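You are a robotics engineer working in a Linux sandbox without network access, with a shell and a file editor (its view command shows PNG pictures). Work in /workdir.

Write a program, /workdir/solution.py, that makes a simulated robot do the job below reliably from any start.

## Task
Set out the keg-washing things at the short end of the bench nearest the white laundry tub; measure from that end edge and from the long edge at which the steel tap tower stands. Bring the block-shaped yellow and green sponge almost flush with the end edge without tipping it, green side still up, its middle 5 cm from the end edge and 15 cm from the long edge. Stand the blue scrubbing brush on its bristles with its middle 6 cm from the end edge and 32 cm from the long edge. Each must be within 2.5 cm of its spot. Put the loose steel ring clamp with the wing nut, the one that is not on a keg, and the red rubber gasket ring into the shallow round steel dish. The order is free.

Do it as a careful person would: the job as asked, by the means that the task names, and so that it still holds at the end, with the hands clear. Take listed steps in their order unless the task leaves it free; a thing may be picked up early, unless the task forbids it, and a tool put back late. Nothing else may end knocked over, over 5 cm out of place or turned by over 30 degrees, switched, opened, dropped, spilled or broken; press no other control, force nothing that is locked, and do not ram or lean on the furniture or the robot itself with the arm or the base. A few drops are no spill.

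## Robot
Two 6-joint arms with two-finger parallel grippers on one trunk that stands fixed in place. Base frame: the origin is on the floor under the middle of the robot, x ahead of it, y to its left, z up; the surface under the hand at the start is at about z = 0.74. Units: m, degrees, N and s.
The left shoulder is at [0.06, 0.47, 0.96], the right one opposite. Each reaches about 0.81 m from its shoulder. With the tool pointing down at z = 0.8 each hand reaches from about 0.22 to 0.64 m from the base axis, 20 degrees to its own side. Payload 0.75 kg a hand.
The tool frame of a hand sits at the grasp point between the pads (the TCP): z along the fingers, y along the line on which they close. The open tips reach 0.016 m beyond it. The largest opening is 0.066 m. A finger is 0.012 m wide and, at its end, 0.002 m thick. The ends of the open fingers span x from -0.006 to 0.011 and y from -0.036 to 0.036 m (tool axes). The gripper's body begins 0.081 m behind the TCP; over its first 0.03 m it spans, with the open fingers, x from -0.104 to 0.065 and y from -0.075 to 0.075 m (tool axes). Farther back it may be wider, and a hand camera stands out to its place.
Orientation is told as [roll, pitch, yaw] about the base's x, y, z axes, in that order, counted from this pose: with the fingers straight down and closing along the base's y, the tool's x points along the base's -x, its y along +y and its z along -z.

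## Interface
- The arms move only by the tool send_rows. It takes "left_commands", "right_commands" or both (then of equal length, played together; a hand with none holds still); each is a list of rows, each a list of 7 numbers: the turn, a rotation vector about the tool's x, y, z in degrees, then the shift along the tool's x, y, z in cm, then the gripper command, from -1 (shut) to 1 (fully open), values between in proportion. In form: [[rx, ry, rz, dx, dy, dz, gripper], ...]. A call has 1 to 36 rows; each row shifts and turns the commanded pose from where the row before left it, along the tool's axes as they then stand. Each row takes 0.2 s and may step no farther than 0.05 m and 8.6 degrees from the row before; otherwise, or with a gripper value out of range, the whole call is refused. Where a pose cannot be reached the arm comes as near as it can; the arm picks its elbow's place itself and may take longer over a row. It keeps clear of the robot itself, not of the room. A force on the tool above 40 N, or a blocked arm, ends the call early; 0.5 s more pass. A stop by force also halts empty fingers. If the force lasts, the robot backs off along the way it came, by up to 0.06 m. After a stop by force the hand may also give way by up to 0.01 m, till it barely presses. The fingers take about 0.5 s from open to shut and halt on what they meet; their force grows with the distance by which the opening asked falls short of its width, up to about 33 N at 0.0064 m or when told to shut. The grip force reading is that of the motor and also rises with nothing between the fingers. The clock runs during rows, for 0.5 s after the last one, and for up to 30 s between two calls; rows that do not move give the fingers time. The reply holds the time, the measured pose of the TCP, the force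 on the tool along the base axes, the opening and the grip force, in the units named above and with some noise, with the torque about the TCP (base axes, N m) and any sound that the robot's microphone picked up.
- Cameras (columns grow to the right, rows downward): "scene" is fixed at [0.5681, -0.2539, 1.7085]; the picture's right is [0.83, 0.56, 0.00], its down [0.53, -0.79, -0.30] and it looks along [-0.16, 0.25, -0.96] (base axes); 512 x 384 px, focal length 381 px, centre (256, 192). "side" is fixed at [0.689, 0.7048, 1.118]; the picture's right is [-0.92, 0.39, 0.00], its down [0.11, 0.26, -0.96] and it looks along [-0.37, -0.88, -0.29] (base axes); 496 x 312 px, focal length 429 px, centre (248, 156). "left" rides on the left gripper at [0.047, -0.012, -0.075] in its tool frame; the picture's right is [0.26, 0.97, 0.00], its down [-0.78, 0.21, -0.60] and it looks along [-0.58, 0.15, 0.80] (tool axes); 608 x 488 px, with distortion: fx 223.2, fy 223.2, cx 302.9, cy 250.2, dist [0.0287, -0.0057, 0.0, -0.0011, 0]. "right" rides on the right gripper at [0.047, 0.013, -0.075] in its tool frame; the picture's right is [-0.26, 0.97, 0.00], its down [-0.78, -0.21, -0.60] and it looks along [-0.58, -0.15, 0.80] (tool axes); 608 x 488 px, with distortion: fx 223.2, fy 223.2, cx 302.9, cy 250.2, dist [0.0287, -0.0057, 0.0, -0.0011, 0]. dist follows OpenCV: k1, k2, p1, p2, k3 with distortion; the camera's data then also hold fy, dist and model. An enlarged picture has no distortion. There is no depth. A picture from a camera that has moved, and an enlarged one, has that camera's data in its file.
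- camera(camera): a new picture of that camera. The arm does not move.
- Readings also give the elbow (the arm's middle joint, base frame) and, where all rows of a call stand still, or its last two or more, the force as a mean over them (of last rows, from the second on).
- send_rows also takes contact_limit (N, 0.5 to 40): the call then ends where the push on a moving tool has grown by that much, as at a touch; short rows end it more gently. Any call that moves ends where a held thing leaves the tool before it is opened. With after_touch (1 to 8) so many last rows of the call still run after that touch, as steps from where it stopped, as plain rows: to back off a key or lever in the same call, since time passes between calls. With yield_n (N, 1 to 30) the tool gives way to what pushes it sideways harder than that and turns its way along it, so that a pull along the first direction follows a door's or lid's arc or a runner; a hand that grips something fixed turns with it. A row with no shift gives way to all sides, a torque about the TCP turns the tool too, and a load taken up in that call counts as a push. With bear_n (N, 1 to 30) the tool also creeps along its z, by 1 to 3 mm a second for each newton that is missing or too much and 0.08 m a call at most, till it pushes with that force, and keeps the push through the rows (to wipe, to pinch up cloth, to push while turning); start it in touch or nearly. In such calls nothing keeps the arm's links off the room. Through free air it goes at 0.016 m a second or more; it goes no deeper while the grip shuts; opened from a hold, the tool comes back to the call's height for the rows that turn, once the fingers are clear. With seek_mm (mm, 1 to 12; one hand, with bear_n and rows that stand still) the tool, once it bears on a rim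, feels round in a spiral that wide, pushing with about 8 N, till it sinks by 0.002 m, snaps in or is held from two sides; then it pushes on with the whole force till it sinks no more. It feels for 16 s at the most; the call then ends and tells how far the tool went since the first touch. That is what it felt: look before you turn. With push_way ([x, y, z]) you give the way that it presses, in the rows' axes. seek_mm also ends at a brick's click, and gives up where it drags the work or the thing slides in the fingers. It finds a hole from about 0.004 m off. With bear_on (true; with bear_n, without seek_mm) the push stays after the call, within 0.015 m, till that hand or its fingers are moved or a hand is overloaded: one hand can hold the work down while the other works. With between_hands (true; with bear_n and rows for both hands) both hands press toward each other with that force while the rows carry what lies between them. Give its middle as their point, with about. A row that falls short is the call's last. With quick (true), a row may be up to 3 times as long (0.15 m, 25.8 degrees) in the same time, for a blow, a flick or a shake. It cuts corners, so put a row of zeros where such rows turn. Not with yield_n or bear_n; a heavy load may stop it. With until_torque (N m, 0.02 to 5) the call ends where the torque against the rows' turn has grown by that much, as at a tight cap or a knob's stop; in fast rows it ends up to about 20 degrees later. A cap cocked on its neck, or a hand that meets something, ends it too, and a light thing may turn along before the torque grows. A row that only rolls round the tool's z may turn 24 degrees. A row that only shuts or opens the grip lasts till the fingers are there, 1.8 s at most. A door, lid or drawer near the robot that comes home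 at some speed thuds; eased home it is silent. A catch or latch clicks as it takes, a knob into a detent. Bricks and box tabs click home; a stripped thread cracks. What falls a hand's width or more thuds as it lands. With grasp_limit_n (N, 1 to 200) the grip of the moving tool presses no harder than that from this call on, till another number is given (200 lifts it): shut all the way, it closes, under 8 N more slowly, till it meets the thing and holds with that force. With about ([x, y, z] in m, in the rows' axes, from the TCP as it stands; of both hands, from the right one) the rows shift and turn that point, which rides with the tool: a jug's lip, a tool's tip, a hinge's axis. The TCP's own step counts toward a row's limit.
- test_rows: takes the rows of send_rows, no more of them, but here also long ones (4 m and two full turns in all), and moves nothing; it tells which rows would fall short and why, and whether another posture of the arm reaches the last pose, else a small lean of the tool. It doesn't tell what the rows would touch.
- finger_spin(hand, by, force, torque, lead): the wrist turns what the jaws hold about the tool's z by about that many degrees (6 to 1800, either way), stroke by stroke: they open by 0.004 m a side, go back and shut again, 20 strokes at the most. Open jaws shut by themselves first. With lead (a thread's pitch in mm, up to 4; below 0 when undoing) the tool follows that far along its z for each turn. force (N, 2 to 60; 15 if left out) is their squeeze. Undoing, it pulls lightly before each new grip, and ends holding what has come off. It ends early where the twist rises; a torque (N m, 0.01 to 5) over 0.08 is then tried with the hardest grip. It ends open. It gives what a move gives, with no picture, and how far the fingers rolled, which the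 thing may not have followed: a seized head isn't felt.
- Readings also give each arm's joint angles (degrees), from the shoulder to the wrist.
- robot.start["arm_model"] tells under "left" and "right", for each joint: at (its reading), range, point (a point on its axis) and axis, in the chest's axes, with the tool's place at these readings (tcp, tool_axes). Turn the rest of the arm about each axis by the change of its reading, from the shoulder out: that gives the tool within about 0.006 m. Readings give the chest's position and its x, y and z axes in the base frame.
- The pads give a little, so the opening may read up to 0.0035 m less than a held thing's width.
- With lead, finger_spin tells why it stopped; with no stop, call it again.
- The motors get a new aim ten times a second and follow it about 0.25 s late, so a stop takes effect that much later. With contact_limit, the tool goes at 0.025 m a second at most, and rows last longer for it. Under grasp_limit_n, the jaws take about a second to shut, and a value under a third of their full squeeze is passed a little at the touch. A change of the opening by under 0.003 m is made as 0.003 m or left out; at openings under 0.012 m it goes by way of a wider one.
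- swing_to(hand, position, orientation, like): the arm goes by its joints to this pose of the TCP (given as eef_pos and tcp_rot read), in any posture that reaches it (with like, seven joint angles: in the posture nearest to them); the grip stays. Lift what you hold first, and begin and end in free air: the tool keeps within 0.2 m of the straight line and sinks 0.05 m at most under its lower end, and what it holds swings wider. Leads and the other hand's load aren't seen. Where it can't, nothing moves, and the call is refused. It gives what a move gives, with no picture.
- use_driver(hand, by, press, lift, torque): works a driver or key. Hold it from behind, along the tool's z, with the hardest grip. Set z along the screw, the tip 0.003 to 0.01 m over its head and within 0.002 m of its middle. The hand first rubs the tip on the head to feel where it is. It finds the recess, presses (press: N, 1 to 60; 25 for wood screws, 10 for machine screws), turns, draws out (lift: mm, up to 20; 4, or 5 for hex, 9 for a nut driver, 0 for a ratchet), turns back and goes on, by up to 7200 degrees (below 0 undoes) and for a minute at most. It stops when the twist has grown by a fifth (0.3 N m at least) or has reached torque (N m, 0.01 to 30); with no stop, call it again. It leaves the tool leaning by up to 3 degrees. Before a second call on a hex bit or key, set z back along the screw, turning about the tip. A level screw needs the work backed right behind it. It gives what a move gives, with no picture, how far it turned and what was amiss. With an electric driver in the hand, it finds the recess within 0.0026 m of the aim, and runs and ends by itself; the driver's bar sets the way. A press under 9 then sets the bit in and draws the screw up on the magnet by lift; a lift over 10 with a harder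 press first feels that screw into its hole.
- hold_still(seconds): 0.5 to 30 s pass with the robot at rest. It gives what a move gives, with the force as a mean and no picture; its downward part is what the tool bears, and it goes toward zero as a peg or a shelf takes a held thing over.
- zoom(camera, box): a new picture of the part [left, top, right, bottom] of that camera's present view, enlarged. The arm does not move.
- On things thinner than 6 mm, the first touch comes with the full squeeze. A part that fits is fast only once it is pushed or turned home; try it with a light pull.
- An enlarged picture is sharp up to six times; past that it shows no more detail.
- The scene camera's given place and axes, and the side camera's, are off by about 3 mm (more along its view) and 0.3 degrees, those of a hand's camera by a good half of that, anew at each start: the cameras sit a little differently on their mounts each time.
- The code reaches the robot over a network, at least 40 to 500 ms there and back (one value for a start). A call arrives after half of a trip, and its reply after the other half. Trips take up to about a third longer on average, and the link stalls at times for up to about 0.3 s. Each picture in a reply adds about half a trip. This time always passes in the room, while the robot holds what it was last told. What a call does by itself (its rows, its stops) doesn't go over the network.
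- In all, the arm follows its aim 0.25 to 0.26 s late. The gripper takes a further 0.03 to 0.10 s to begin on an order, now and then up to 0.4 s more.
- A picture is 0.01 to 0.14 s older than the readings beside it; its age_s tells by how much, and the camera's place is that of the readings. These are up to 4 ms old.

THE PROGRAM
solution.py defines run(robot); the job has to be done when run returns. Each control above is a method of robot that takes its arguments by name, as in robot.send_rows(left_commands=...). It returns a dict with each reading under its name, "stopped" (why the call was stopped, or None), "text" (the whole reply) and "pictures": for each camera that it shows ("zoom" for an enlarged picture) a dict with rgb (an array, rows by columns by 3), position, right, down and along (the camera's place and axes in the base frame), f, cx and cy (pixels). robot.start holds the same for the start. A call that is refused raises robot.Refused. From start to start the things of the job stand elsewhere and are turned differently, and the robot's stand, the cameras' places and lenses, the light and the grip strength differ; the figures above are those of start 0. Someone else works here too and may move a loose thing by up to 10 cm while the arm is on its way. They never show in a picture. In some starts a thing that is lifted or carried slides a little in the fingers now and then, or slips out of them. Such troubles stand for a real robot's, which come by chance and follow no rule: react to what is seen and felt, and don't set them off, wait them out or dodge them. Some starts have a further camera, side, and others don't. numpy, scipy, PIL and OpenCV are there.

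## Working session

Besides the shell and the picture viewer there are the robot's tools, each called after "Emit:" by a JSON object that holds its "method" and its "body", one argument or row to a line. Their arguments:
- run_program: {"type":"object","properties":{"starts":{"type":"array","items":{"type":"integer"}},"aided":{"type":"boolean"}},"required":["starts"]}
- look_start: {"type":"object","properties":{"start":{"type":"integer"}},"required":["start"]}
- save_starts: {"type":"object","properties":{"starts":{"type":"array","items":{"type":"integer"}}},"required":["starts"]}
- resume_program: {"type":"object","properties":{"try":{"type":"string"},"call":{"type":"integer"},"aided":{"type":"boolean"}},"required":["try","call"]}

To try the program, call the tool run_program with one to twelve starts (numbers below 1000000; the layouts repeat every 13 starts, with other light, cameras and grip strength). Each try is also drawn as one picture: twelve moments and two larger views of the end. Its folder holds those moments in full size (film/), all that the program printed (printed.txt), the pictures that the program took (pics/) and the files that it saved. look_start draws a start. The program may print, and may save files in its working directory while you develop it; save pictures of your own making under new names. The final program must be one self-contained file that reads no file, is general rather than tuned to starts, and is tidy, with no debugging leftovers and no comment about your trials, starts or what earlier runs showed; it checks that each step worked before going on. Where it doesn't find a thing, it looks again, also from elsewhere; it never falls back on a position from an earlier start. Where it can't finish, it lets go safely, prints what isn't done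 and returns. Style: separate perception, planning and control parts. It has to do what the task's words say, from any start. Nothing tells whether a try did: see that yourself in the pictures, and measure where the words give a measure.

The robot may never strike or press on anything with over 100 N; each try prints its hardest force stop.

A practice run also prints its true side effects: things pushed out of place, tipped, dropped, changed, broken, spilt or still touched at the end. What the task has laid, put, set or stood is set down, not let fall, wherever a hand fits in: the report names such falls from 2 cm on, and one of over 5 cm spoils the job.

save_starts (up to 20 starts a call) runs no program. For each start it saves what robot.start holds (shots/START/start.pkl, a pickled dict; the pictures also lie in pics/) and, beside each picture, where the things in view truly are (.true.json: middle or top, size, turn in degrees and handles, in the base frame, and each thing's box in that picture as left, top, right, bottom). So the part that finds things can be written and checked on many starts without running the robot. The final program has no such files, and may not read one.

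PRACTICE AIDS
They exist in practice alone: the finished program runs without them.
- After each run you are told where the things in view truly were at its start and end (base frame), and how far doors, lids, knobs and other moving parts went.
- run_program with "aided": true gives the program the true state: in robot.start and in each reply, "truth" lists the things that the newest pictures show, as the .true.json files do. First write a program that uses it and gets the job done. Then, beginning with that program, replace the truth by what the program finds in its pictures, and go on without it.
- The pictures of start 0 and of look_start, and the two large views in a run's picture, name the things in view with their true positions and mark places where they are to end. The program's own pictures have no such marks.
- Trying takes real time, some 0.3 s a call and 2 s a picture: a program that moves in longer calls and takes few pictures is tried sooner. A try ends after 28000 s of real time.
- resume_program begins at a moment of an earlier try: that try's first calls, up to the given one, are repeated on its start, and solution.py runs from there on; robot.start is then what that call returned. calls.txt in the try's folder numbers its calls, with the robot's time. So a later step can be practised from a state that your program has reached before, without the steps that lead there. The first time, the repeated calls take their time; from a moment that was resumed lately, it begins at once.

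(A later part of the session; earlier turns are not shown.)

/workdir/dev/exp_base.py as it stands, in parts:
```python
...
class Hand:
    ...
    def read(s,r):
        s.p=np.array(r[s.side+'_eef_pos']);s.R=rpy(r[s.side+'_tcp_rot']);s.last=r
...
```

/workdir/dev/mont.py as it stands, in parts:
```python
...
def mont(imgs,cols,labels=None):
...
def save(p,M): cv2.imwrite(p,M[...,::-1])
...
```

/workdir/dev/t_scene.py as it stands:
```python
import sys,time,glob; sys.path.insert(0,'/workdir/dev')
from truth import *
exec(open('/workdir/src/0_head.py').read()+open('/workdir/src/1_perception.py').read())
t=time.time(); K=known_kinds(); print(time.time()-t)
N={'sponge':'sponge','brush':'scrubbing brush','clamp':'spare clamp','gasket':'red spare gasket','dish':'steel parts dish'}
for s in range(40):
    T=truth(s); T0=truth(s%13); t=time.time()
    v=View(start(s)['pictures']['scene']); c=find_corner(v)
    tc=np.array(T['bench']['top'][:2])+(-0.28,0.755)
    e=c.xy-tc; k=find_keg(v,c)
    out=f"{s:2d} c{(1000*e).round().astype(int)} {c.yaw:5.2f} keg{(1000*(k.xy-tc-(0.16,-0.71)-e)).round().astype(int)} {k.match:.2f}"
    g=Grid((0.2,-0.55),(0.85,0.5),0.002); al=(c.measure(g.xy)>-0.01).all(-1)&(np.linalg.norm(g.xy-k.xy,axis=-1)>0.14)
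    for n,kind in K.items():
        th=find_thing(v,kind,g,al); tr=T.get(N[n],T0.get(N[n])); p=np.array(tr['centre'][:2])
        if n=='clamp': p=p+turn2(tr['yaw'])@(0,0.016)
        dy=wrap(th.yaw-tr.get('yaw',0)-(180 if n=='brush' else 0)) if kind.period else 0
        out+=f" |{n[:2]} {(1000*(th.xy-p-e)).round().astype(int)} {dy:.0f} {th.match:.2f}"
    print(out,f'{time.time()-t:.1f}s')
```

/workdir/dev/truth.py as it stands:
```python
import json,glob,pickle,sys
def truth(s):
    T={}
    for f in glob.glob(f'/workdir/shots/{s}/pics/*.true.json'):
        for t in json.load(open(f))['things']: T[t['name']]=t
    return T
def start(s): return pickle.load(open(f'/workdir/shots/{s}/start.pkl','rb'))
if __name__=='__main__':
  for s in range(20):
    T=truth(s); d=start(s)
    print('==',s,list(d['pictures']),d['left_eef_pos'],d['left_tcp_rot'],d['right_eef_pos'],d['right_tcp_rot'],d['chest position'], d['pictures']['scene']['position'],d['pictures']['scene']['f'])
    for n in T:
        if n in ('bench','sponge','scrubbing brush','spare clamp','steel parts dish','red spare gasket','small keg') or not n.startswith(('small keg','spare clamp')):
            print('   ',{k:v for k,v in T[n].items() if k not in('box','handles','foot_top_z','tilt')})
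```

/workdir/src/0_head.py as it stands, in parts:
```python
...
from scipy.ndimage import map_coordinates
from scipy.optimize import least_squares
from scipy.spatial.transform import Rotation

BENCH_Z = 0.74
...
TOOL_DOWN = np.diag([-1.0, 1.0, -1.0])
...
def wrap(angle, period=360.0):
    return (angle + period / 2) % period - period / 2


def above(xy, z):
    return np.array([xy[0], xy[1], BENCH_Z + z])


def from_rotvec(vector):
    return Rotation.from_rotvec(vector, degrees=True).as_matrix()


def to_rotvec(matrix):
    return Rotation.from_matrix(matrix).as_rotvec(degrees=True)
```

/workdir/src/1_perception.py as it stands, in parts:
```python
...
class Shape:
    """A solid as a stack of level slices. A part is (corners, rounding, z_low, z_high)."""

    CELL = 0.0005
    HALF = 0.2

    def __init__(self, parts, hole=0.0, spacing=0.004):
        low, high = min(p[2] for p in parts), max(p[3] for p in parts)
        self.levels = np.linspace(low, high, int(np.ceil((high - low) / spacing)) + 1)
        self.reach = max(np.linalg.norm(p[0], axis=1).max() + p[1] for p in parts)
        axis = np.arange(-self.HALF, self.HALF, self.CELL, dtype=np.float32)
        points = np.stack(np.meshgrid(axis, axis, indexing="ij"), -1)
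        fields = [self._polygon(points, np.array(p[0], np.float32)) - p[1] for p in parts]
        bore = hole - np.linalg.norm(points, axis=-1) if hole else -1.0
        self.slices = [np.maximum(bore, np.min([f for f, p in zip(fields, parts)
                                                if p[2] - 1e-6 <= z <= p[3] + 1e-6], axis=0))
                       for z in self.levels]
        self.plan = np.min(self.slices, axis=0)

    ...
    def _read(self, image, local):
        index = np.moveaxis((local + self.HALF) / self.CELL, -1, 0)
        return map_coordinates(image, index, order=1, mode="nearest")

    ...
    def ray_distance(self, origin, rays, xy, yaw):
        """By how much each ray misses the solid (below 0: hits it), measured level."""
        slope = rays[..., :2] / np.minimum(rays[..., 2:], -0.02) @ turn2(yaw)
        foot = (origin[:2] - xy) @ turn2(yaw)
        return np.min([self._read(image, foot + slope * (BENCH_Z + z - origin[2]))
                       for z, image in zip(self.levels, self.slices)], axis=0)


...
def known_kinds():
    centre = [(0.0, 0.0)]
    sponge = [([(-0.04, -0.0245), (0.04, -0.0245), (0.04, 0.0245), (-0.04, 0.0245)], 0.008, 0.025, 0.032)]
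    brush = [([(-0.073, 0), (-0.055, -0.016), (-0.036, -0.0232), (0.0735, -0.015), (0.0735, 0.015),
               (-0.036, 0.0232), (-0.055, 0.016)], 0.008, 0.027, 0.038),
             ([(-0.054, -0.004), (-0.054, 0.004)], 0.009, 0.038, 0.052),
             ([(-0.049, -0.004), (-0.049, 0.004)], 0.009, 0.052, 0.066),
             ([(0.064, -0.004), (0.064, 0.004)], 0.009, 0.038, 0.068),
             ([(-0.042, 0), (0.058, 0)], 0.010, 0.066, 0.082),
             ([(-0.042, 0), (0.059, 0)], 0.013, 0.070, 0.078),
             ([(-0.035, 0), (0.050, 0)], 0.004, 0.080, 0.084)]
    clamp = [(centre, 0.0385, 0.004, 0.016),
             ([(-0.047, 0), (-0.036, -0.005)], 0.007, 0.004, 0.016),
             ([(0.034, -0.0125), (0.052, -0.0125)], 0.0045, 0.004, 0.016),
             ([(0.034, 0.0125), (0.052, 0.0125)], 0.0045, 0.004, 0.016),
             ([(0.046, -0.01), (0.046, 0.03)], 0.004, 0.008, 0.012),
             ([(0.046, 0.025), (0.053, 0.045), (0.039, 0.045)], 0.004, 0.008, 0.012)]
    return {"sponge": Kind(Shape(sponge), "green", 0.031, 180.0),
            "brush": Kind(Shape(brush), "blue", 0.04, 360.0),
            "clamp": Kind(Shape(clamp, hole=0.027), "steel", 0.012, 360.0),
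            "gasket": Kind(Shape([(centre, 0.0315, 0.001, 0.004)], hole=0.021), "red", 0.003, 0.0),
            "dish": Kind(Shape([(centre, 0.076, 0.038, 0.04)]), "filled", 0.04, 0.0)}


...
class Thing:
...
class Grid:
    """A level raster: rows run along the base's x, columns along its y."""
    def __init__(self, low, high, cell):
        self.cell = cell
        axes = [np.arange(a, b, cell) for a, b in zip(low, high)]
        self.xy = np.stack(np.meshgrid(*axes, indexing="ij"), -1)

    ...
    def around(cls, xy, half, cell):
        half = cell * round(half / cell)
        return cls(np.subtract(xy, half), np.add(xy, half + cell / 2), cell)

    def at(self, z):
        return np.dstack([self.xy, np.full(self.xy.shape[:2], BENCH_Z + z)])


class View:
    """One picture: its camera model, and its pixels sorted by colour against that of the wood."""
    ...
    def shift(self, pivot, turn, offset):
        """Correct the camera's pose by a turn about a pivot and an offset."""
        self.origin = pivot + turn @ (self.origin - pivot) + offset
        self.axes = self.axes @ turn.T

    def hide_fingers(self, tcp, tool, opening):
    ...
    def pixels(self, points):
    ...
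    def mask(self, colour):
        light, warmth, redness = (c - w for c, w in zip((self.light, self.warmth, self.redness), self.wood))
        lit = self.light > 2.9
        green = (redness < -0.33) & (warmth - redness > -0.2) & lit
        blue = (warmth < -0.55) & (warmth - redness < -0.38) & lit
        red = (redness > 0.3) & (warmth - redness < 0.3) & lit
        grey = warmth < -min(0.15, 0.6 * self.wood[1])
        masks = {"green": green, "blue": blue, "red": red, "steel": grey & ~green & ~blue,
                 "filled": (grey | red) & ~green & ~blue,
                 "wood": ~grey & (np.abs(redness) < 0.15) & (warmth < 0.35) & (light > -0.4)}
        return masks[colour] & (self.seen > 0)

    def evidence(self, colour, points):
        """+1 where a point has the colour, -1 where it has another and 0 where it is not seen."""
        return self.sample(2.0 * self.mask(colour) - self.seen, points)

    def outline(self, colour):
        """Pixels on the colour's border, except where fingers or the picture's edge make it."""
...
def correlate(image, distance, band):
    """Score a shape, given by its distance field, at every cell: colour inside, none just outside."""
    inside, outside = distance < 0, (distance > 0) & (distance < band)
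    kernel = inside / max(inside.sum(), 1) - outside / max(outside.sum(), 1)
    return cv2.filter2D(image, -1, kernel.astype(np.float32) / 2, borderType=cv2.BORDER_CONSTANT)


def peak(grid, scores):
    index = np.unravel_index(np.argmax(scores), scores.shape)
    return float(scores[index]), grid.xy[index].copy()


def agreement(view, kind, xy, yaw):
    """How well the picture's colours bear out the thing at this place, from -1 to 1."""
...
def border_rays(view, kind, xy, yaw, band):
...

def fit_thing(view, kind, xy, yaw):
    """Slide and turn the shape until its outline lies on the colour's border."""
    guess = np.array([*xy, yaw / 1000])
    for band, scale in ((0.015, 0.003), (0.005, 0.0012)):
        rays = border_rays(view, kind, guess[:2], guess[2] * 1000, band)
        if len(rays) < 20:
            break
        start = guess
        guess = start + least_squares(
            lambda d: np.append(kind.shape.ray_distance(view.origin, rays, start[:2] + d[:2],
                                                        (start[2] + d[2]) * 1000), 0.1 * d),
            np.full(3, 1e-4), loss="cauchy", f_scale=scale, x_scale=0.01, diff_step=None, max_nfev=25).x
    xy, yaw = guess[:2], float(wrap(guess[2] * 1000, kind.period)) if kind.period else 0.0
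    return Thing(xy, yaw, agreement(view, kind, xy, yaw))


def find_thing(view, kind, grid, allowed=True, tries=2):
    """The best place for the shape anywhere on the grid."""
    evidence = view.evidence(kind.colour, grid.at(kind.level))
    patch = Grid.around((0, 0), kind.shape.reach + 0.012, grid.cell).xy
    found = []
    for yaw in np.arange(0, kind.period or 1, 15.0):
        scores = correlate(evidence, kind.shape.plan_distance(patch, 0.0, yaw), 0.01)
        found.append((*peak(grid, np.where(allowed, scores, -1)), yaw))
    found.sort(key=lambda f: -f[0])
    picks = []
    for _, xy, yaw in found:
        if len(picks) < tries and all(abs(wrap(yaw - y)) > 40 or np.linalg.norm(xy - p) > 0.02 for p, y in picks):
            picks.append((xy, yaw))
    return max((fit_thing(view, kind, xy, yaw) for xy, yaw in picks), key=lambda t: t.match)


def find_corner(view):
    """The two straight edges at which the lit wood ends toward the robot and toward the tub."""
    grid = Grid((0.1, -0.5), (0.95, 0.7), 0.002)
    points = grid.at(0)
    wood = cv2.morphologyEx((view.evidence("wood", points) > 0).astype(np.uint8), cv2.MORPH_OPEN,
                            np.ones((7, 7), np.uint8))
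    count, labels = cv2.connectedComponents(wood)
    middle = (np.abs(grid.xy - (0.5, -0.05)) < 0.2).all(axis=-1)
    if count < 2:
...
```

```bash
cd /workdir; python3 - <<'E'
s=open('src/1_perception.py').read()
a=s.index('def fit_thing'); b=s.index('def find_thing')
s=s[:a]+'''def robust_fit(misses, guess, centre, spread, scale, rounds=8):
    """Gauss-Newton on misses(parameters) with Cauchy weights and a normal prior (centre, spread)."""
    guess = np.array(guess, float)
    for _ in range(rounds):
        miss = misses(guess)
        slopes = np.column_stack([(misses(guess + d) - misses(guess - d)) / 0.04
                                  for d in np.diag(0.02 * spread)])
        weights = 40 / len(miss) / (scale ** 2 + miss ** 2)
        normal = slopes.T @ (slopes * weights[:, None]) + np.eye(len(guess))
        step = np.linalg.solve(normal, slopes.T @ (weights * miss) + (guess - centre) / spread)
        guess -= step * spread
        if np.abs(step).max() < 0.003:
            break
    return guess


def fit_thing(view, kind, xy, yaw):
    """Slide and turn the shape until its outline lies on the colour's border."""
    guess = centre = np.array([*xy, yaw])
    for band, scale in ((0.015, 0.003), (0.005, 0.0012)):
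        rays = border_rays(view, kind, guess[:2], guess[2], band)
        if len(rays) >= 20:
            guess = robust_fit(lambda g: kind.shape.ray_distance(view.origin, rays, g[:2], g[2]),
                               guess, centre, np.array([0.015, 0.015, 15.0]), scale)
    xy, yaw = guess[:2], float(wrap(guess[2], kind.period)) if kind.period else 0.0
    return Thing(xy, yaw, agreement(view, kind, xy, yaw))


'''+s[b:]
open('src/1_perception.py','w').write(s)
s=open('src/0_head.py').read().replace("from scipy.optimize import least_squares\n","");open('src/0_head.py','w').write(s)
s=open('dev/t_scene.py').read().replace("T['bench']","T0['bench']").replace("0.755","0.75").replace("-0.71)","-0.705)");open('dev/t_scene.py','w').write(s)
E
python3 dev/t_scene.py
```

```text
0.9114930629730225
 0 c[6 1]  0.00 keg[ 0 -7] 0.66 |sp [0 0] 1 0.93 |br [1 1] 0 1.00 |cl [ 2 -2] -0 0.86 |ga [0 0] 0 1.00 |di [ 1 -1] 0 1.00 0.9s
 1 c[-1  0]  0.25 keg[ 7 -4] 0.62 |sp [-3  3] -5 0.91 |br [0 2] 0 1.00 |cl [ 5 -1] -3 0.65 |ga [1 1] 0 1.00 |di [1 2] 0 1.00 0.9s
 2 c[10 -5]  0.00 keg[-8 -3] 0.50 |sp [-5  3] -3 0.93 |br [-3  2] -0 0.99 |cl [-1  1] -2 0.70 |ga [-2  3] 0 0.99 |di [-3  3] 0 1.00 0.9s
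 3 c[3 2]  0.50 keg[-1  4] 0.56 |sp [-3  4] -5 0.91 |br [-2  4] 0 0.99 |cl [4 8] -7 0.61 |ga [2 5] 0 0.98 |di [0 8] 0 1.00 0.9s
 4 c[10 -5]  0.00 keg[-4 -3] 0.72 |sp [0 1] -3 0.95 |br [-2  2] 0 1.00 |cl [-2  1] 0 0.92 |ga [-1  2] 0 0.99 |di [-2  2] 0 0.99 0.9s
 5 c[ 0 -7]  0.00 keg[-2 -5] 0.62 |sp [1 2] 1 0.94 |br [-4  2] 0 0.99 |cl [3 0] 2 0.94 |ga [-1  1] 0 0.99 |di [-2 -1] 0 0.80 1.0s
 6 c[ 4 -3]  0.00 keg[-2 -5] 0.66 |sp [2 4] -7 0.88 |br [-1  2] -0 1.00 |cl [-2 -1] -1 0.86 |ga [-1  3] 0 1.00 |di [-2  2] 0 1.00 1.0s
 7 c[-2  1]  0.00 keg[-4 -5] 0.52 |sp [-3  2] -1 0.95 |br [-1  1] 0 1.00 |cl [ 0 -2] 2 0.86 |ga [-1  1] 0 1.00 |di [0 2] 0 1.00 1.0s
 8 c[-2  3]  0.00 keg[ 0 -3] 0.68 |sp [0 0] -6 0.89 |br [-2  1] 1 0.99 |cl [4 0] 1 0.70 |ga [0 1] 0 0.73 |di [-1  2] 0 1.00 1.0s
 9 c[ 8 -9]  0.00 keg[-4 -1] 0.54 |sp [1 3] -0 0.94 |br [-3  3] 0 1.00 |cl [-3  1] 0 0.90 |ga [-1  3] 0 0.99 |di [-2  5] 0 1.00 0.9s
10 c[-1 -4]  0.25 keg[-1 -6] 0.69 |sp [-5  1] -1 0.90 |br [-2  2] 0 1.00 |cl [ 3 -1] 1 0.82 |ga [-1  1] 0 1.00 |di [-1  3] 0 1.00 0.9s
11 c[ 2 -1]  0.00 keg[0 1] 0.59 |sp [0 1] -4 0.92 |br [-4  2] 0 1.00 |cl [0 6] 1 0.85 |ga [-2  4] 0 0.97 |di [-4  5] 0 0.99 0.9s
12 c[-2  3]  0.00 keg[ 0 -7] 0.68 |sp [3 3] -0 0.92 |br [1 0] -0 1.00 |cl [ 5 -2] 1 0.89 |ga [1 0] 0 0.99 |di [ 2 -2] 0 0.89 0.9s
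13 c[-2 -3]  0.00 keg[ 0 -7] 0.68 |sp [2 2] 6 0.90 |br [1 1] 0 1.00 |cl [ 4 -4] 1 0.86 |ga [ 1 -1] 0 1.00 |di [2 1] 0 0.99 0.9s
14 c[ 8 -7]  0.00 keg[-6 -5] 0.39 |sp [-6 -7] -29 0.52 |br [-4  3] 0 0.99 |cl [ 2 -2] -1 0.77 |ga [-2  2] 0 1.00 |di [-2  0] 0 0.86 0.9s
15 c[0 3]  0.00 keg[-2 -7] 0.36 |sp [-1  1] -5 0.94 |br [-2  1] -0 1.00 |cl [3 0] 0 0.86 |ga [-1  1] 0 0.90 |di [-1  1] 0 1.00 0.9s
16 c[ 2 -3]  0.00 keg[ 0 -7] 0.52 |sp [-3  4] -5 0.90 |br [0 2] -0 0.99 |cl [2 2] 0 0.76 |ga [0 2] 0 0.97 |di [2 0] 0 0.83 0.9s
17 c[  6 -11]  0.00 keg[-8  3] 0.66 |sp [1 2] -5 0.89 |br [-4  2] 0 1.00 |cl [-4  3] 1 0.90 |ga [-3  3] 0 0.99 |di [-4  5] 0 1.00 0.9s
18 c[ 6 -3]  0.00 keg[-4 -5] 0.53 |sp [2 2] -3 0.92 |br [-2  2] -0 1.00 |cl [1 0] 1 0.81 |ga [-2  3] 0 0.95 |di [-2  3] 0 1.00 0.9s
19 c[-2  3]  0.00 keg[ 0 -7] 0.58 |sp [-2  2] -4 0.94 |br [-1  2] -0 1.00 |cl [-1 -3] 0 0.80 |ga [-1  1] 0 1.00 |di [-2  6] 0 0.75 1.0s
20 c[ 2 -5]  0.00 keg[-8 -3] 0.43 |sp [-5  4] -1 0.94 |br [-2  2] -0 1.00 |cl [-2 -1] 4 0.83 |ga [-3  3] 0 1.00 |di [-3  3] 0 1.00 0.9s
21 c[0 1]  0.00 keg[-2 -1] 0.68 |sp [0 3] -6 0.89 |br [-2  2] 0 1.00 |cl [2 1] 0 0.74 |ga [-1  3] 0 0.77 |di [-2  4] 0 1.00 0.9s
22 c[ 0 -1]  0.00 keg[-4 -5] 0.59 |sp [0 3] -1 0.97 |br [-3  3] -0 1.00 |cl [-3  0] 0 0.93 |ga [-2  3] 0 1.00 |di [-3 -1] 0 0.78 1.0s
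23 c[ 2 -9]  0.00 keg[ 0 -1] 0.64 |sp [-5  4] -4 0.91 |br [-5  3] 0 0.99 |cl [1 3] 2 0.82 |ga [-2  4] 0 1.00 |di [-4  5] 0 1.00 0.9s
24 c[0 1]  0.00 keg[-2 -5] 0.58 |sp [-4  2] -4 0.90 |br [0 1] 0 1.00 |cl [2 3] 1 0.88 |ga [-1  1] 0 1.00 |di [0 2] 0 1.00 0.9s
25 c[ 4 -1]  0.00 keg[-6 -3] 0.64 |sp [0 2] -6 0.90 |br [-2  1] 0 0.99 |cl [2 1] 0 0.81 |ga [-2  3] 0 0.99 |di [-3  3] 0 1.00 0.9s
26 c[10 -1]  0.00 keg[-4 -1] 0.56 |sp [0 4] -4 0.91 |br [-5  3] 0 1.00 |cl [0 4] -0 0.80 |ga [-4  5] 0 1.00 |di [-5  5] 0 1.00 0.9s
27 c[  0 -13]  0.00 keg[6 1] 0.53 |sp [-4  4] -6 0.90 |br [-3  3] 0 0.99 |cl [1 3] -1 0.60 |ga [-3  4] 0 1.00 |di [-3  5] 0 1.00 0.9s
28 c[0 2]  0.25 keg[ 2 -6] 0.59 |sp [-3  3] 0 0.95 |br [-1  2] 0 1.00 |cl [4 1] 2 0.80 |ga [0 1] 0 1.00 |di [0 1] 0 0.97 0.9s
29 c[ 4 -5]  0.00 keg[-14  -1] 0.54 |sp [0 3] -7 0.89 |br [-2  2] -0 0.98 |cl [3 5] 3 0.83 |ga [-1  4] 0 0.99 |di [2 1] 0 0.57 1.0s
30 c[  2 -11]  0.00 keg[-4 -1] 0.73 |sp [1 4] -8 0.87 |br [-4  3] 1 0.98 |cl [-2  4] 1 0.89 |ga [-2  5] 0 0.95 |di [-3  5] 0 0.97 1.0s
31 c[ 3 -3]  0.50 keg[ 3 -1] 0.52 |sp [-3  4] -1 0.95 |br [-2  5] 0 1.00 |cl [5 2] 0 0.84 |ga [0 3] 0 0.99 |di [0 6] 0 1.00 0.9s
32 c[3 0] -0.50 keg[-9 -4] 0.78 |sp [-1  0] -6 0.90 |br [-4 -2] -0 0.99 |cl [-5 -3] -0 0.82 |ga [-4  1] 0 1.00 |di [-6  0] 0 1.00 1.0s
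33 c[ 2 -8]  0.25 keg[0 0] 0.61 |sp [-5  5] -3 0.93 |br [-4  3] 0 1.00 |cl [2 2] 0 0.91 |ga [-2  4] 0 1.00 |di [-3  5] 0 1.00 1.0s
34 c[-4 -5]  0.00 keg[-2 -7] 0.62 |sp [-6  3] 0 0.93 |br [-2  2] 1 0.99 |cl [ 4 -4] 0 0.80 |ga [-1  0] 0 0.98 |di [0 1] 0 0.93 1.0s
35 c[-2  1]  0.00 keg[-2 -7] 0.52 |sp [0 2] 5 0.92 |br [-2  2] 0 0.99 |cl [-2 -2] -0 0.92 |ga [-2  1] 0 0.99 |di [-3 -3] 0 0.69 1.0s
36 c[0 5]  0.00 keg[-18   5] 0.42 |sp [0 3] -5 0.91 |br [-1  3] 1 0.95 |cl [4 0] 1 0.88 |ga [-2  2] 0 0.99 |di [1 1] 0 0.66 1.0s
37 c[-1  0]  0.50 keg[-1  4] 0.49 |sp [1 1] 0 0.83 |br [-4  4] 0 0.99 |cl [3 6] -1 0.84 |ga [1 4] 0 0.99 |di [-1  3] 0 0.83 1.0s
38 c[4 1]  0.00 keg[ 82 323] 0.22 |sp [-2  4] -5 0.93 |br [-1  1] -0 1.00 |cl [2 2] -1 0.94 |ga [ 345 -283] 0 0.24 |di [3 1] 0 0.68 1.0s
39 c[ 2 -3]  0.00 keg[ 4 -7] 0.64 |sp [ 2 -1] 0 0.91 |br [0 2] 0 1.00 |cl [ 4 -3] 0 0.85 |ga [0 0] 0 1.00 |di [1 1] 0 1.00 1.0s
```

```bash
cd /workdir; cat > dev/vis.py <<'E'
def overlay(view,kind,th,colour=None,half=None,scale=4):
    I=view.rgb.copy(); H,W=I.shape[:2]
    c=view.pixels(above(th.xy,kind.level))
    if half:
        u0,v0=int(np.clip(c[0]-half,0,W-2*half)),int(np.clip(c[1]-half,0,H-2*half)); sl=(slice(v0,v0+2*half),slice(u0,u0+2*half))
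    else: u0=v0=0; sl=(slice(0,H),slice(0,W))
    J=cv2.resize(I[sl],None,fx=scale,fy=scale,interpolation=cv2.INTER_CUBIC)
    J[cv2.resize(view.seen[sl],J.shape[1::-1],interpolation=cv2.INTER_NEAREST)==0,2]=90
    for u,v in view.outline(colour or kind.colour):
        a,b=int((u-u0+.5)*scale),int((v-v0+.5)*scale)
        if 0<=a<J.shape[1] and 0<=b<J.shape[0]: J[b,a]=(255,0,255)
    uu,vv=np.meshgrid((np.arange(J.shape[1])+.5)/scale-.5+u0,(np.arange(J.shape[0])+.5)/scale-.5+v0)
    d=kind.shape.ray_distance(view.origin,view.rays(np.stack([uu,vv],-1).reshape(-1,2)),th.xy,th.yaw).reshape(uu.shape)<0
    J[cv2.morphologyEx(d.astype(np.uint8),cv2.MORPH_GRADIENT,np.ones((2,2)))>0]=(0,255,255)
    return J
E
python3 - <<'E'
import sys; sys.path.insert(0,'/workdir/dev')
from truth import *; from mont import *
exec(open('/workdir/src/0_head.py').read()+open('/workdir/src/1_perception.py').read()+open('dev/vis.py').read())
K=known_kinds(); I=[]
g=Grid((0.2,-0.35),(0.85,0.5),0.002)
for s,n in ((30,'sponge'),(6,'sponge'),(29,'dish'),(36,'dish'),(38,'dish'),(35,'clamp')):
    v=View(start(s)['pictures']['scene']); th=find_thing(v,K[n],g); I.append(overlay(v,K[n],th,half=45,scale=4))
I+= [cv2.resize(start(s)['pictures']['scene']['rgb'],(360,270)) for s in (38,36)]
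save('/tmp/a.png',mont(I,4))
E
```

```text
(no output)
```

View /tmp/a.png

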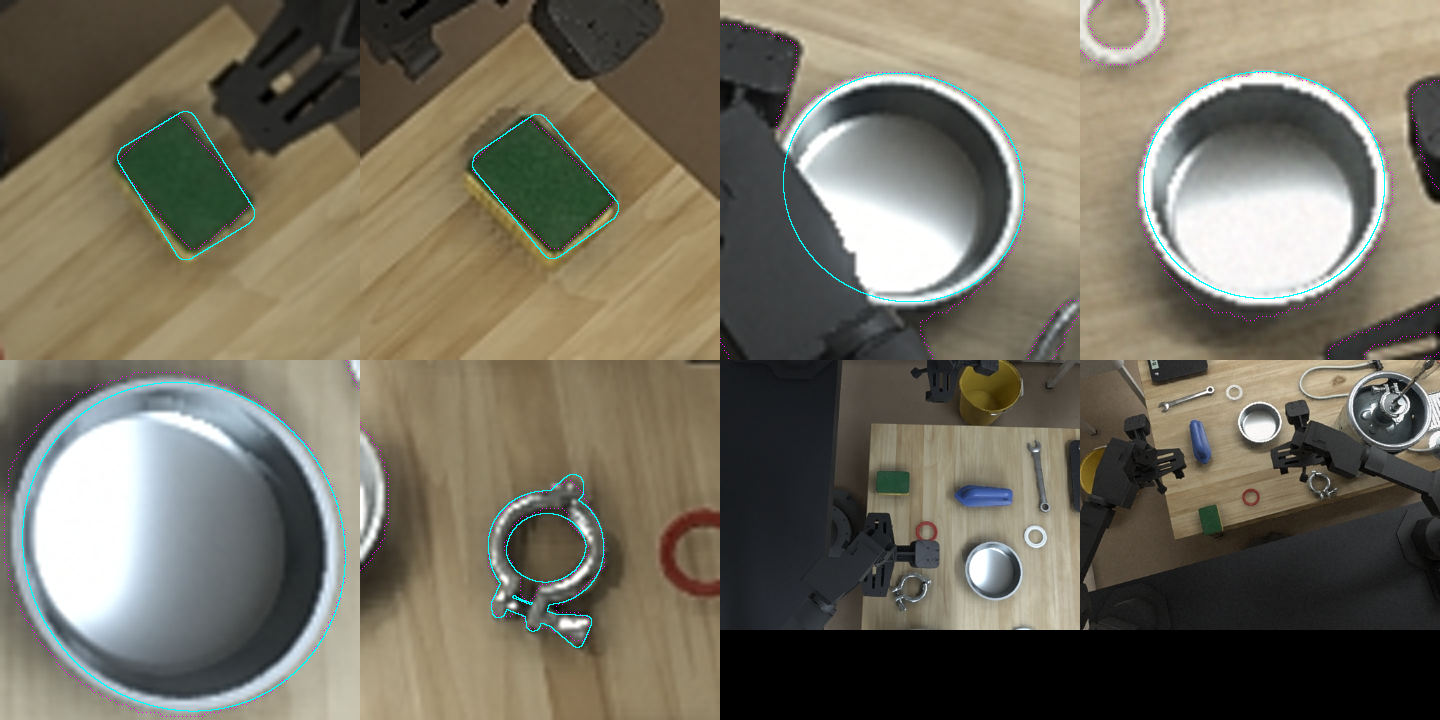

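```bash
cd /workdir; python3 - <<'E'
import sys; sys.path.insert(0,'/workdir/dev')
from truth import *; from mont import *
exec(open('/workdir/src/0_head.py').read()+open('/workdir/src/1_perception.py').read()+open('dev/vis.py').read())
K=known_kinds(); I=[];N=[]
g=Grid((0.2,-0.35),(0.85,0.5),0.002)
for s in (36,38,35,22,19,5,12,16,0,6,9,13):
    v=View(start(s)['pictures']['scene']); J=np.zeros((300,360,3),np.uint8)
    for n in ('dish','clamp'):
        th=find_thing(v,K[n],g); vv,uu=np.mgrid[:384,:512]
        d=K[n].shape.ray_distance(v.origin,v.rays(np.stack([uu,vv],-1).reshape(-1,2)),th.xy,th.yaw).reshape(uu.shape)
        for m,c in (((d>0.005)&(d<0.03),(255,160,0)),((d<-0.003)&(d>-0.012),(0,200,255) if n=='dish' else (0,255,0))):
            a=np.clip(((v.light[m]-v.wood[0])*120+240).astype(int),0,359); b=np.clip((90-(v.warmth[m]-v.wood[1])*400).astype(int),0,299); J[b,a]=c
    J[90::40,::4]=255; J[::4,0::60]=255
    I.append(J);N.append(f'{s} {v.wood[1]:.2f}')
save('/tmp/a.png',mont(I,4,N))
E
```

```text
(no output)
```

View /tmp/a.png

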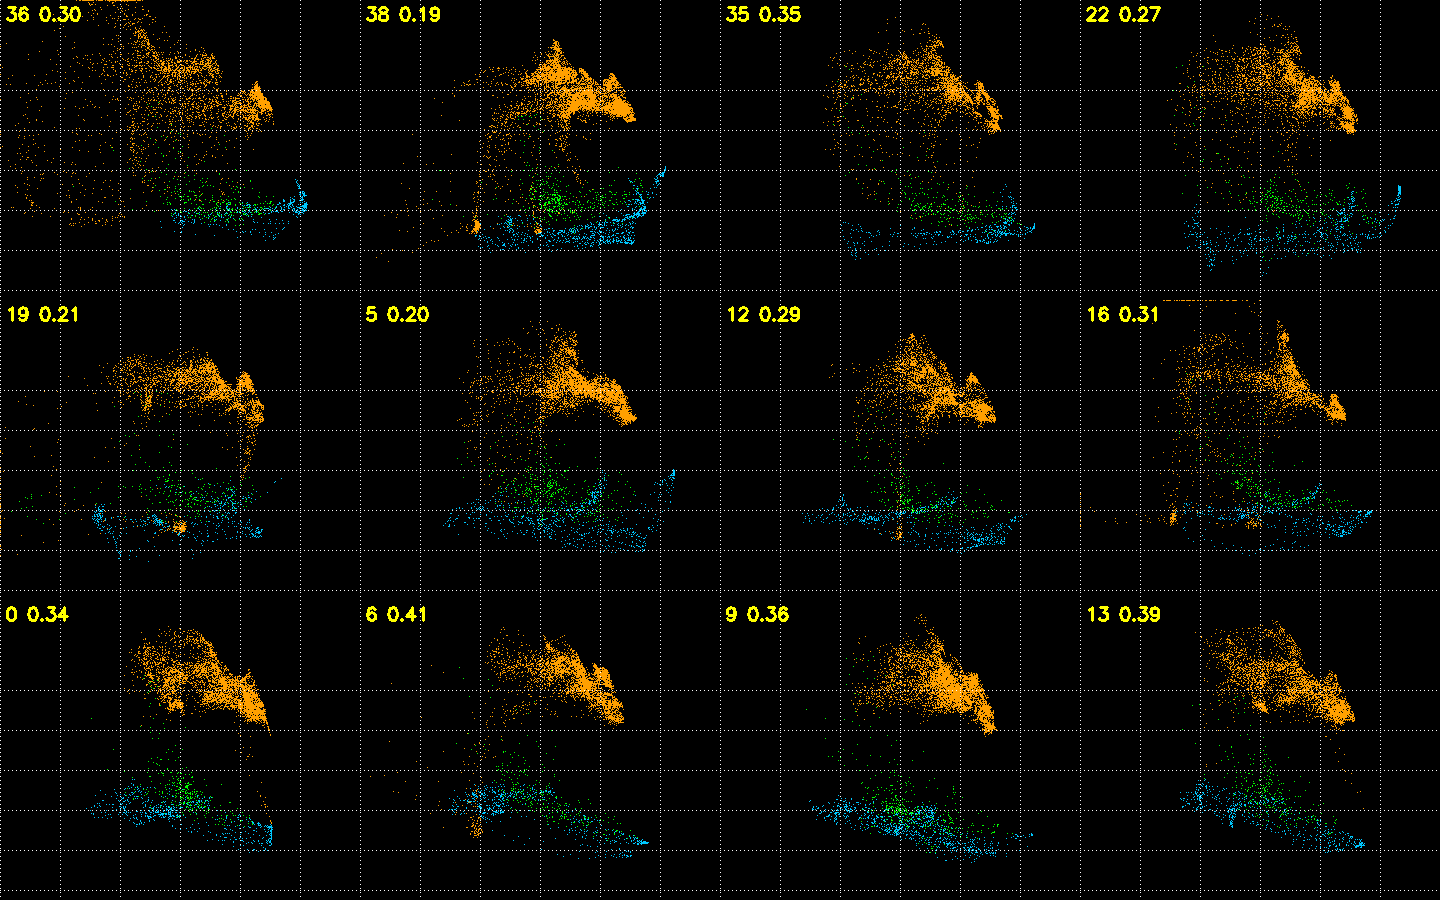

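```bash
cd /workdir; python3 - <<'E'
s=open('src/1_perception.py').read()
def rep(a,b):
    global s
    assert s.count(a)==1,a
    s=s.replace(a,b)
rep('''    """A solid as a stack of level slices. A part is (corners, rounding, z_low, z_high)."""
''','''    """A solid as a stack of level slices. A part is (corners, rounding, z_low, z_high).

    Below the height mirrors_below its sides may mirror the wood, and so may show either colour.
    """
''')
rep("def __init__(self, parts, hole=0.0, spacing=0.004):","def __init__(self, parts, hole=0.0, mirrors_below=0.0):")
rep("int(np.ceil((high - low) / spacing)) + 1)\n","int(np.ceil((high - low) / 0.004)) + 1)\n        self.sure = self.levels >= mirrors_below\n")
rep('''        return np.min([self._read(image, foot + slope * (BENCH_Z + z - origin[2]))
                       for z, image in zip(self.levels, self.slices)], axis=0)
''','''        each = np.array([self._read(image, foot + slope * (BENCH_Z + z - origin[2]))
                         for z, image in zip(self.levels, self.slices)])
        return np.maximum(each.min(axis=0), 0) + np.minimum(each[self.sure].min(axis=0), 0)
''')
rep("clamp = [(centre, 0.0385, 0.004, 0.016),","clamp = [(centre, 0.0385, 0.0, 0.016),")
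rep("[(-0.047, 0), (-0.036, -0.005)], 0.007, 0.004, 0.016)","[(-0.047, 0), (-0.036, -0.005)], 0.007, 0.0, 0.016)")
rep("(0.052, -0.0125)], 0.0045, 0.004, 0.016)","(0.052, -0.0125)], 0.0045, 0.0, 0.016)")
rep("(0.052, 0.0125)], 0.0045, 0.004, 0.016)","(0.052, 0.0125)], 0.0045, 0.0, 0.016)")
rep("(0.046, 0.03)], 0.004, 0.008, 0.012)","(0.046, 0.03)], 0.004, 0.004, 0.012)")
rep("(0.039, 0.045)], 0.004, 0.008, 0.012)]","(0.039, 0.045)], 0.004, 0.004, 0.012)]\n    dish = [(centre, 0.076, 0.037, 0.04), (centre, 0.072, 0.018, 0.037), (centre, 0.069, 0.0, 0.018)]")
rep('Shape(clamp, hole=0.027)','Shape(clamp, hole=0.027, mirrors_below=0.011)')
rep('Shape([(centre, 0.076, 0.038, 0.04)])','Shape(dish, mirrors_below=0.038)')
rep("green = (redness < -0.33) & (warmth - redness > -0.2) & lit","green = (redness < -0.2) & (warmth - redness > -0.06) & lit")
rep("blue = (warmth < -0.55) & (warmth - redness < -0.38) & lit","blue = (warmth < -0.52) & (warmth - redness < -0.36) & lit")
rep("red = (redness > 0.3) & (warmth - redness < 0.3) & lit","red = (redness > 0.25) & (warmth - redness < 0.25) & lit")
rep("-min(0.15, 0.6 * self.wood[1])","-np.clip(0.75 * self.wood[1], 0.1, 0.15)")
rep('''def find_corner(view):''','''def spot_near(view, kind, thing, radius):
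    """Where a thing shows in a hand's picture, within a radius of where it is expected."""
    cell = 0.002
    patch = Grid.around(thing.xy, kind.shape.reach + 0.07, cell).at(kind.level)
    grid = Grid.around(thing.xy, kind.shape.reach + 0.07 + radius, cell)
    distance = kind.shape.ray_distance(view.origin, patch - view.origin, thing.xy, thing.yaw)
    scores = correlate(view.evidence(kind.colour, grid.at(kind.level)), distance, 0.012)
    return peak(grid, np.where(np.linalg.norm(grid.xy - thing.xy, axis=-1) <= radius, scores, -1))


def settle_camera(view, pivot, sights, offset_spread=0.007, turn_spread=2.5):
    """Correct a hand camera's pose so that things lie where they are known to be.

    Each sight is (kind, thing, the place where it shows). The view is corrected in place; the turn
    about the pivot and the offset are returned.
    """
    spread = np.array([turn_spread] * 3 + [offset_spread] * 3)
    origin, axes = view.origin, view.axes

    def misses(change, borders):
        turn = from_rotvec(change[:3])
        eye = pivot + turn @ (origin - pivot) + change[3:]
        return np.concatenate([
            kind.shape.ray_distance(eye, rays @ turn.T, thing.xy, thing.yaw)
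            * min(1.0, 0.15 / np.linalg.norm(above(thing.xy, kind.level) - origin))
            for (kind, thing, _), rays in zip(sights, borders)])

    def centre_misses(change):
        turn = from_rotvec(change[:3])
        eye = pivot + turn @ (origin - pivot) + change[3:]
        result = []
        for kind, thing, shown in sights:
            ray, wanted = turn @ (above(shown, kind.level) - origin), above(thing.xy, kind.level) - eye
            result.extend(0.15 * (ray / np.linalg.norm(ray) - wanted / np.linalg.norm(wanted)))
        return np.array(result)

    change = robust_fit(centre_misses, np.zeros(6), 0.0, spread, 0.02)
    for band, scale in ((0.012, 0.004), (0.008, 0.002), (0.005, 0.0012)):
        turn = from_rotvec(change[:3])
        view.shift(pivot, turn, change[3:])
        borders = [border_rays(view, kind, thing.xy, thing.yaw, band) @ turn for kind, thing, _ in sights]
        view.origin, view.axes = origin, axes
        if sum(map(len, borders)) >= 20:
            change = robust_fit(lambda c: misses(c, borders), change, 0.0, spread, scale)
    view.shift(pivot, from_rotvec(change[:3]), change[3:])
    return from_rotvec(change[:3]), change[3:]


def find_corner(view):''')
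open('src/1_perception.py','w').write(s)
E
python3 dev/t_scene.py | awk 'NR>1 && (NR%3==0 || NR>36)'
cat > dev/t_hand0.py <<'E'
import sys,pickle,time; sys.path.insert(0,'/workdir/dev')
from truth import *; from mont import *
exec(open('/workdir/src/0_head.py').read()+open('/workdir/src/1_perception.py').read()+open('dev/vis.py').read())
K=known_kinds(); I=[]
L=pickle.load(open('runs/004_start12/log.pkl','rb'))
N={'sponge':'sponge','brush':'scrubbing brush','clamp':'spare clamp','gasket':'red spare gasket','dish':'steel parts dish'}
for t,side,cp,cR,r in L:
    if 'clock' in r: last=r
    if not t.startswith('pic') or t=='pic touch': continue
    n=t.split()[1]; tr={x['name']:x for x in r['truth']}[N[n]]
    th=Thing(np.array(tr['centre'][:2]),0.0)
    v=View(r['pictures'][side]); p=np.array(last[side+'_eef_pos']); R=Rotation.from_euler('xyz',last[side+'_tcp_rot'],degrees=True).as_matrix()@TOOL_DOWN
    v.hide_fingers(p,R,last[side+'_width']); t0=time.time()
    sc,xy=spot_near(v,K[n],th,0.05)
    turn,off=settle_camera(v,p,[(K[n],th,xy)])
    print(side,n,np.round(v.wood,2),f'{sc:.2f}',(1000*(xy-th.xy)).round(),'turn',to_rotvec(turn).round(1),'off',(1000*off).round(1),f'{agreement(v,K[n],th.xy,th.yaw):.2f} {time.time()-t0:.2f}s')
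    I.append(overlay(v,K[n],th,scale=1))
save('/tmp/a.png',cv2.resize(mont(I[2:],3),None,fx=.8,fy=.8,interpolation=cv2.INTER_AREA))
E
python3 dev/t_hand0.py
```

```text
 1 c[-1  0]  0.25 keg[ 7 -4] 0.62 |sp [-1  2] 0 0.99 |br [0 2] 0 1.00 |cl [ 5 -1] -3 0.66 |ga [1 1] 0 1.00 |di [1 2] 0 1.00 0.9s
 4 c[10 -5]  0.00 keg[ 0 -3] 0.74 |sp [-1  2] 1 0.99 |br [-2  2] 0 1.00 |cl [-2  1] 0 0.92 |ga [-1  2] 0 1.00 |di [-2  3] 0 0.99 1.0s
 7 c[-2  1]  0.00 keg[-4 -5] 0.52 |sp [-1  2] 1 0.99 |br [-1  1] 0 1.00 |cl [ 2 -1] 1 0.91 |ga [-1  1] 0 1.00 |di [0 2] 0 1.00 1.0s
10 c[-1 -4]  0.25 keg[-1 -6] 0.69 |sp [-4  1] 1 0.93 |br [-2  2] 0 1.00 |cl [5 0] -1 0.88 |ga [-1  1] 0 1.00 |di [-1  3] 0 1.00 1.0s
13 c[-2 -3]  0.00 keg[ 0 -7] 0.68 |sp [-1  2] 0 0.99 |br [1 1] 0 1.00 |cl [ 4 -3] 1 0.89 |ga [ 1 -1] 0 1.00 |di [2 1] 0 0.99 0.9s
16 c[ 2 -3]  0.00 keg[ 0 -7] 0.52 |sp [-1  3] -1 0.98 |br [0 2] -0 0.99 |cl [2 2] 0 0.80 |ga [0 2] 0 0.99 |di [2 0] 0 0.86 0.9s
19 c[-2  3]  0.00 keg[8 9] 0.58 |sp [-2  2] -0 0.99 |br [-1  2] -0 1.00 |cl [-1 -3] -0 0.81 |ga [-1  1] 0 1.00 |di [-2  4] 0 0.86 0.9s
22 c[ 0 -1]  0.00 keg[-4 -5] 0.59 |sp [-1  3] 0 1.00 |br [-2  3] -0 1.00 |cl [-2  0] 0 0.94 |ga [-2  3] 0 1.00 |di [-3  0] 0 0.84 0.8s
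25 c[ 4 -1]  0.00 keg[-6 -3] 0.64 |sp [-3  3] -1 0.98 |br [-2  1] 0 1.00 |cl [2 1] 0 0.84 |ga [-2  3] 0 1.00 |di [-3  3] 0 1.00 1.0s
28 c[0 2]  0.25 keg[ 2 -6] 0.59 |sp [-1  2] -0 0.99 |br [-1  2] -0 1.00 |cl [4 2] 1 0.87 |ga [0 1] 0 1.00 |di [0 2] 0 0.98 1.0s
31 c[ 3 -3]  0.50 keg[ 3 -1] 0.52 |sp [-1  4] 0 1.00 |br [-2  5] 0 1.00 |cl [5 3] 1 0.90 |ga [0 3] 0 0.99 |di [0 6] 0 1.00 1.0s
34 c[-4 -5]  0.00 keg[-2 -7] 0.62 |sp [-3  2] 1 0.99 |br [-2  2] 1 0.99 |cl [ 4 -3] 1 0.87 |ga [-1  0] 0 1.00 |di [0 1] 0 0.95 1.0s
35 c[-2  1]  0.00 keg[-2 -7] 0.52 |sp [-2  1] 0 0.99 |br [-3  2] -0 0.99 |cl [-3 -2] -1 0.94 |ga [-2  1] 0 1.00 |di [-3 -3] 0 0.85 1.0s
36 c[0 5]  0.00 keg[-18   5] 0.42 |sp [-2  3] 1 0.99 |br [-1  2] 1 0.97 |cl [3 1] 3 0.91 |ga [-2  2] 0 1.00 |di [0 1] 0 0.82 1.0s
37 c[-1  0]  0.50 keg[-1  4] 0.49 |sp [-1  5] -6 0.89 |br [-3  4] 0 0.99 |cl [3 7] -1 0.87 |ga [1 4] 0 1.00 |di [-1  4] 0 0.93 1.0s
38 c[4 1]  0.00 keg[ 82 323] 0.22 |sp [-1  3] -0 0.99 |br [-1  1] -0 1.00 |cl [2 2] -0 0.93 |ga [ 345 -283] 0 0.24 |di [2 1] 0 0.76 0.9s
39 c[ 2 -3]  0.00 keg[ 4 -7] 0.64 |sp [-1  2] 0 1.00 |br [0 1] 0 1.00 |cl [ 4 -3] 0 0.87 |ga [0 0] 0 1.00 |di [1 1] 0 0.99 1.0s
left sponge [4.84 0.29 0.06] 0.94 [ -4. -16.] turn [ 2.9 -0.8  0. ] off [0.4 7.1 5.2] 1.00 0.04s
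left sponge [4.79 0.28 0.06] 0.92 [ -4. -12.] turn [ 2.3 -0.8 -0.4] off [1.4 8.1 3.9] 1.00 0.04s
left sponge [4.85 0.26 0.05] 0.87 [ -4. -12.] turn [ 1.9 -0.5 -0.3] off [2.2 8.3 3.7] 1.00 0.04s
left sponge [4.83 0.26 0.05] 0.87 [ -4. -10.] turn [ 2.  -0.3 -0.4] off [2.5 7.8 3.5] 1.00 0.04s
left brush [5.04 0.28 0.06] 0.72 [  6. -10.] turn [2.5 0.5 0.6] off [ 2.9  3.7 -1.2] 1.00 0.11s
left brush [5.07 0.28 0.06] 0.27 [ 0. -8.] turn [2.  0.4 0.9] off [ 5.9  6.3 -3.8] 0.83 0.14s
right gasket [4.81 0.28 0.07] 0.79 [-4. -2.] turn [ 0.1 -1.1  0. ] off [1.1 1.4 1. ] 1.00 0.03s
right gasket [4.67 0.3  0.08] 0.89 [ 2. -4.] turn [-0.1 -1.1 -0. ] off [-2.8  4.7  0.6] 0.99 0.04s
right dish [4.91 0.3  0.08] 0.70 [-4.  0.] turn [-0.9 -0.6  0.6] off [ 3.8  3.  -1.7] 1.00 0.08s
```

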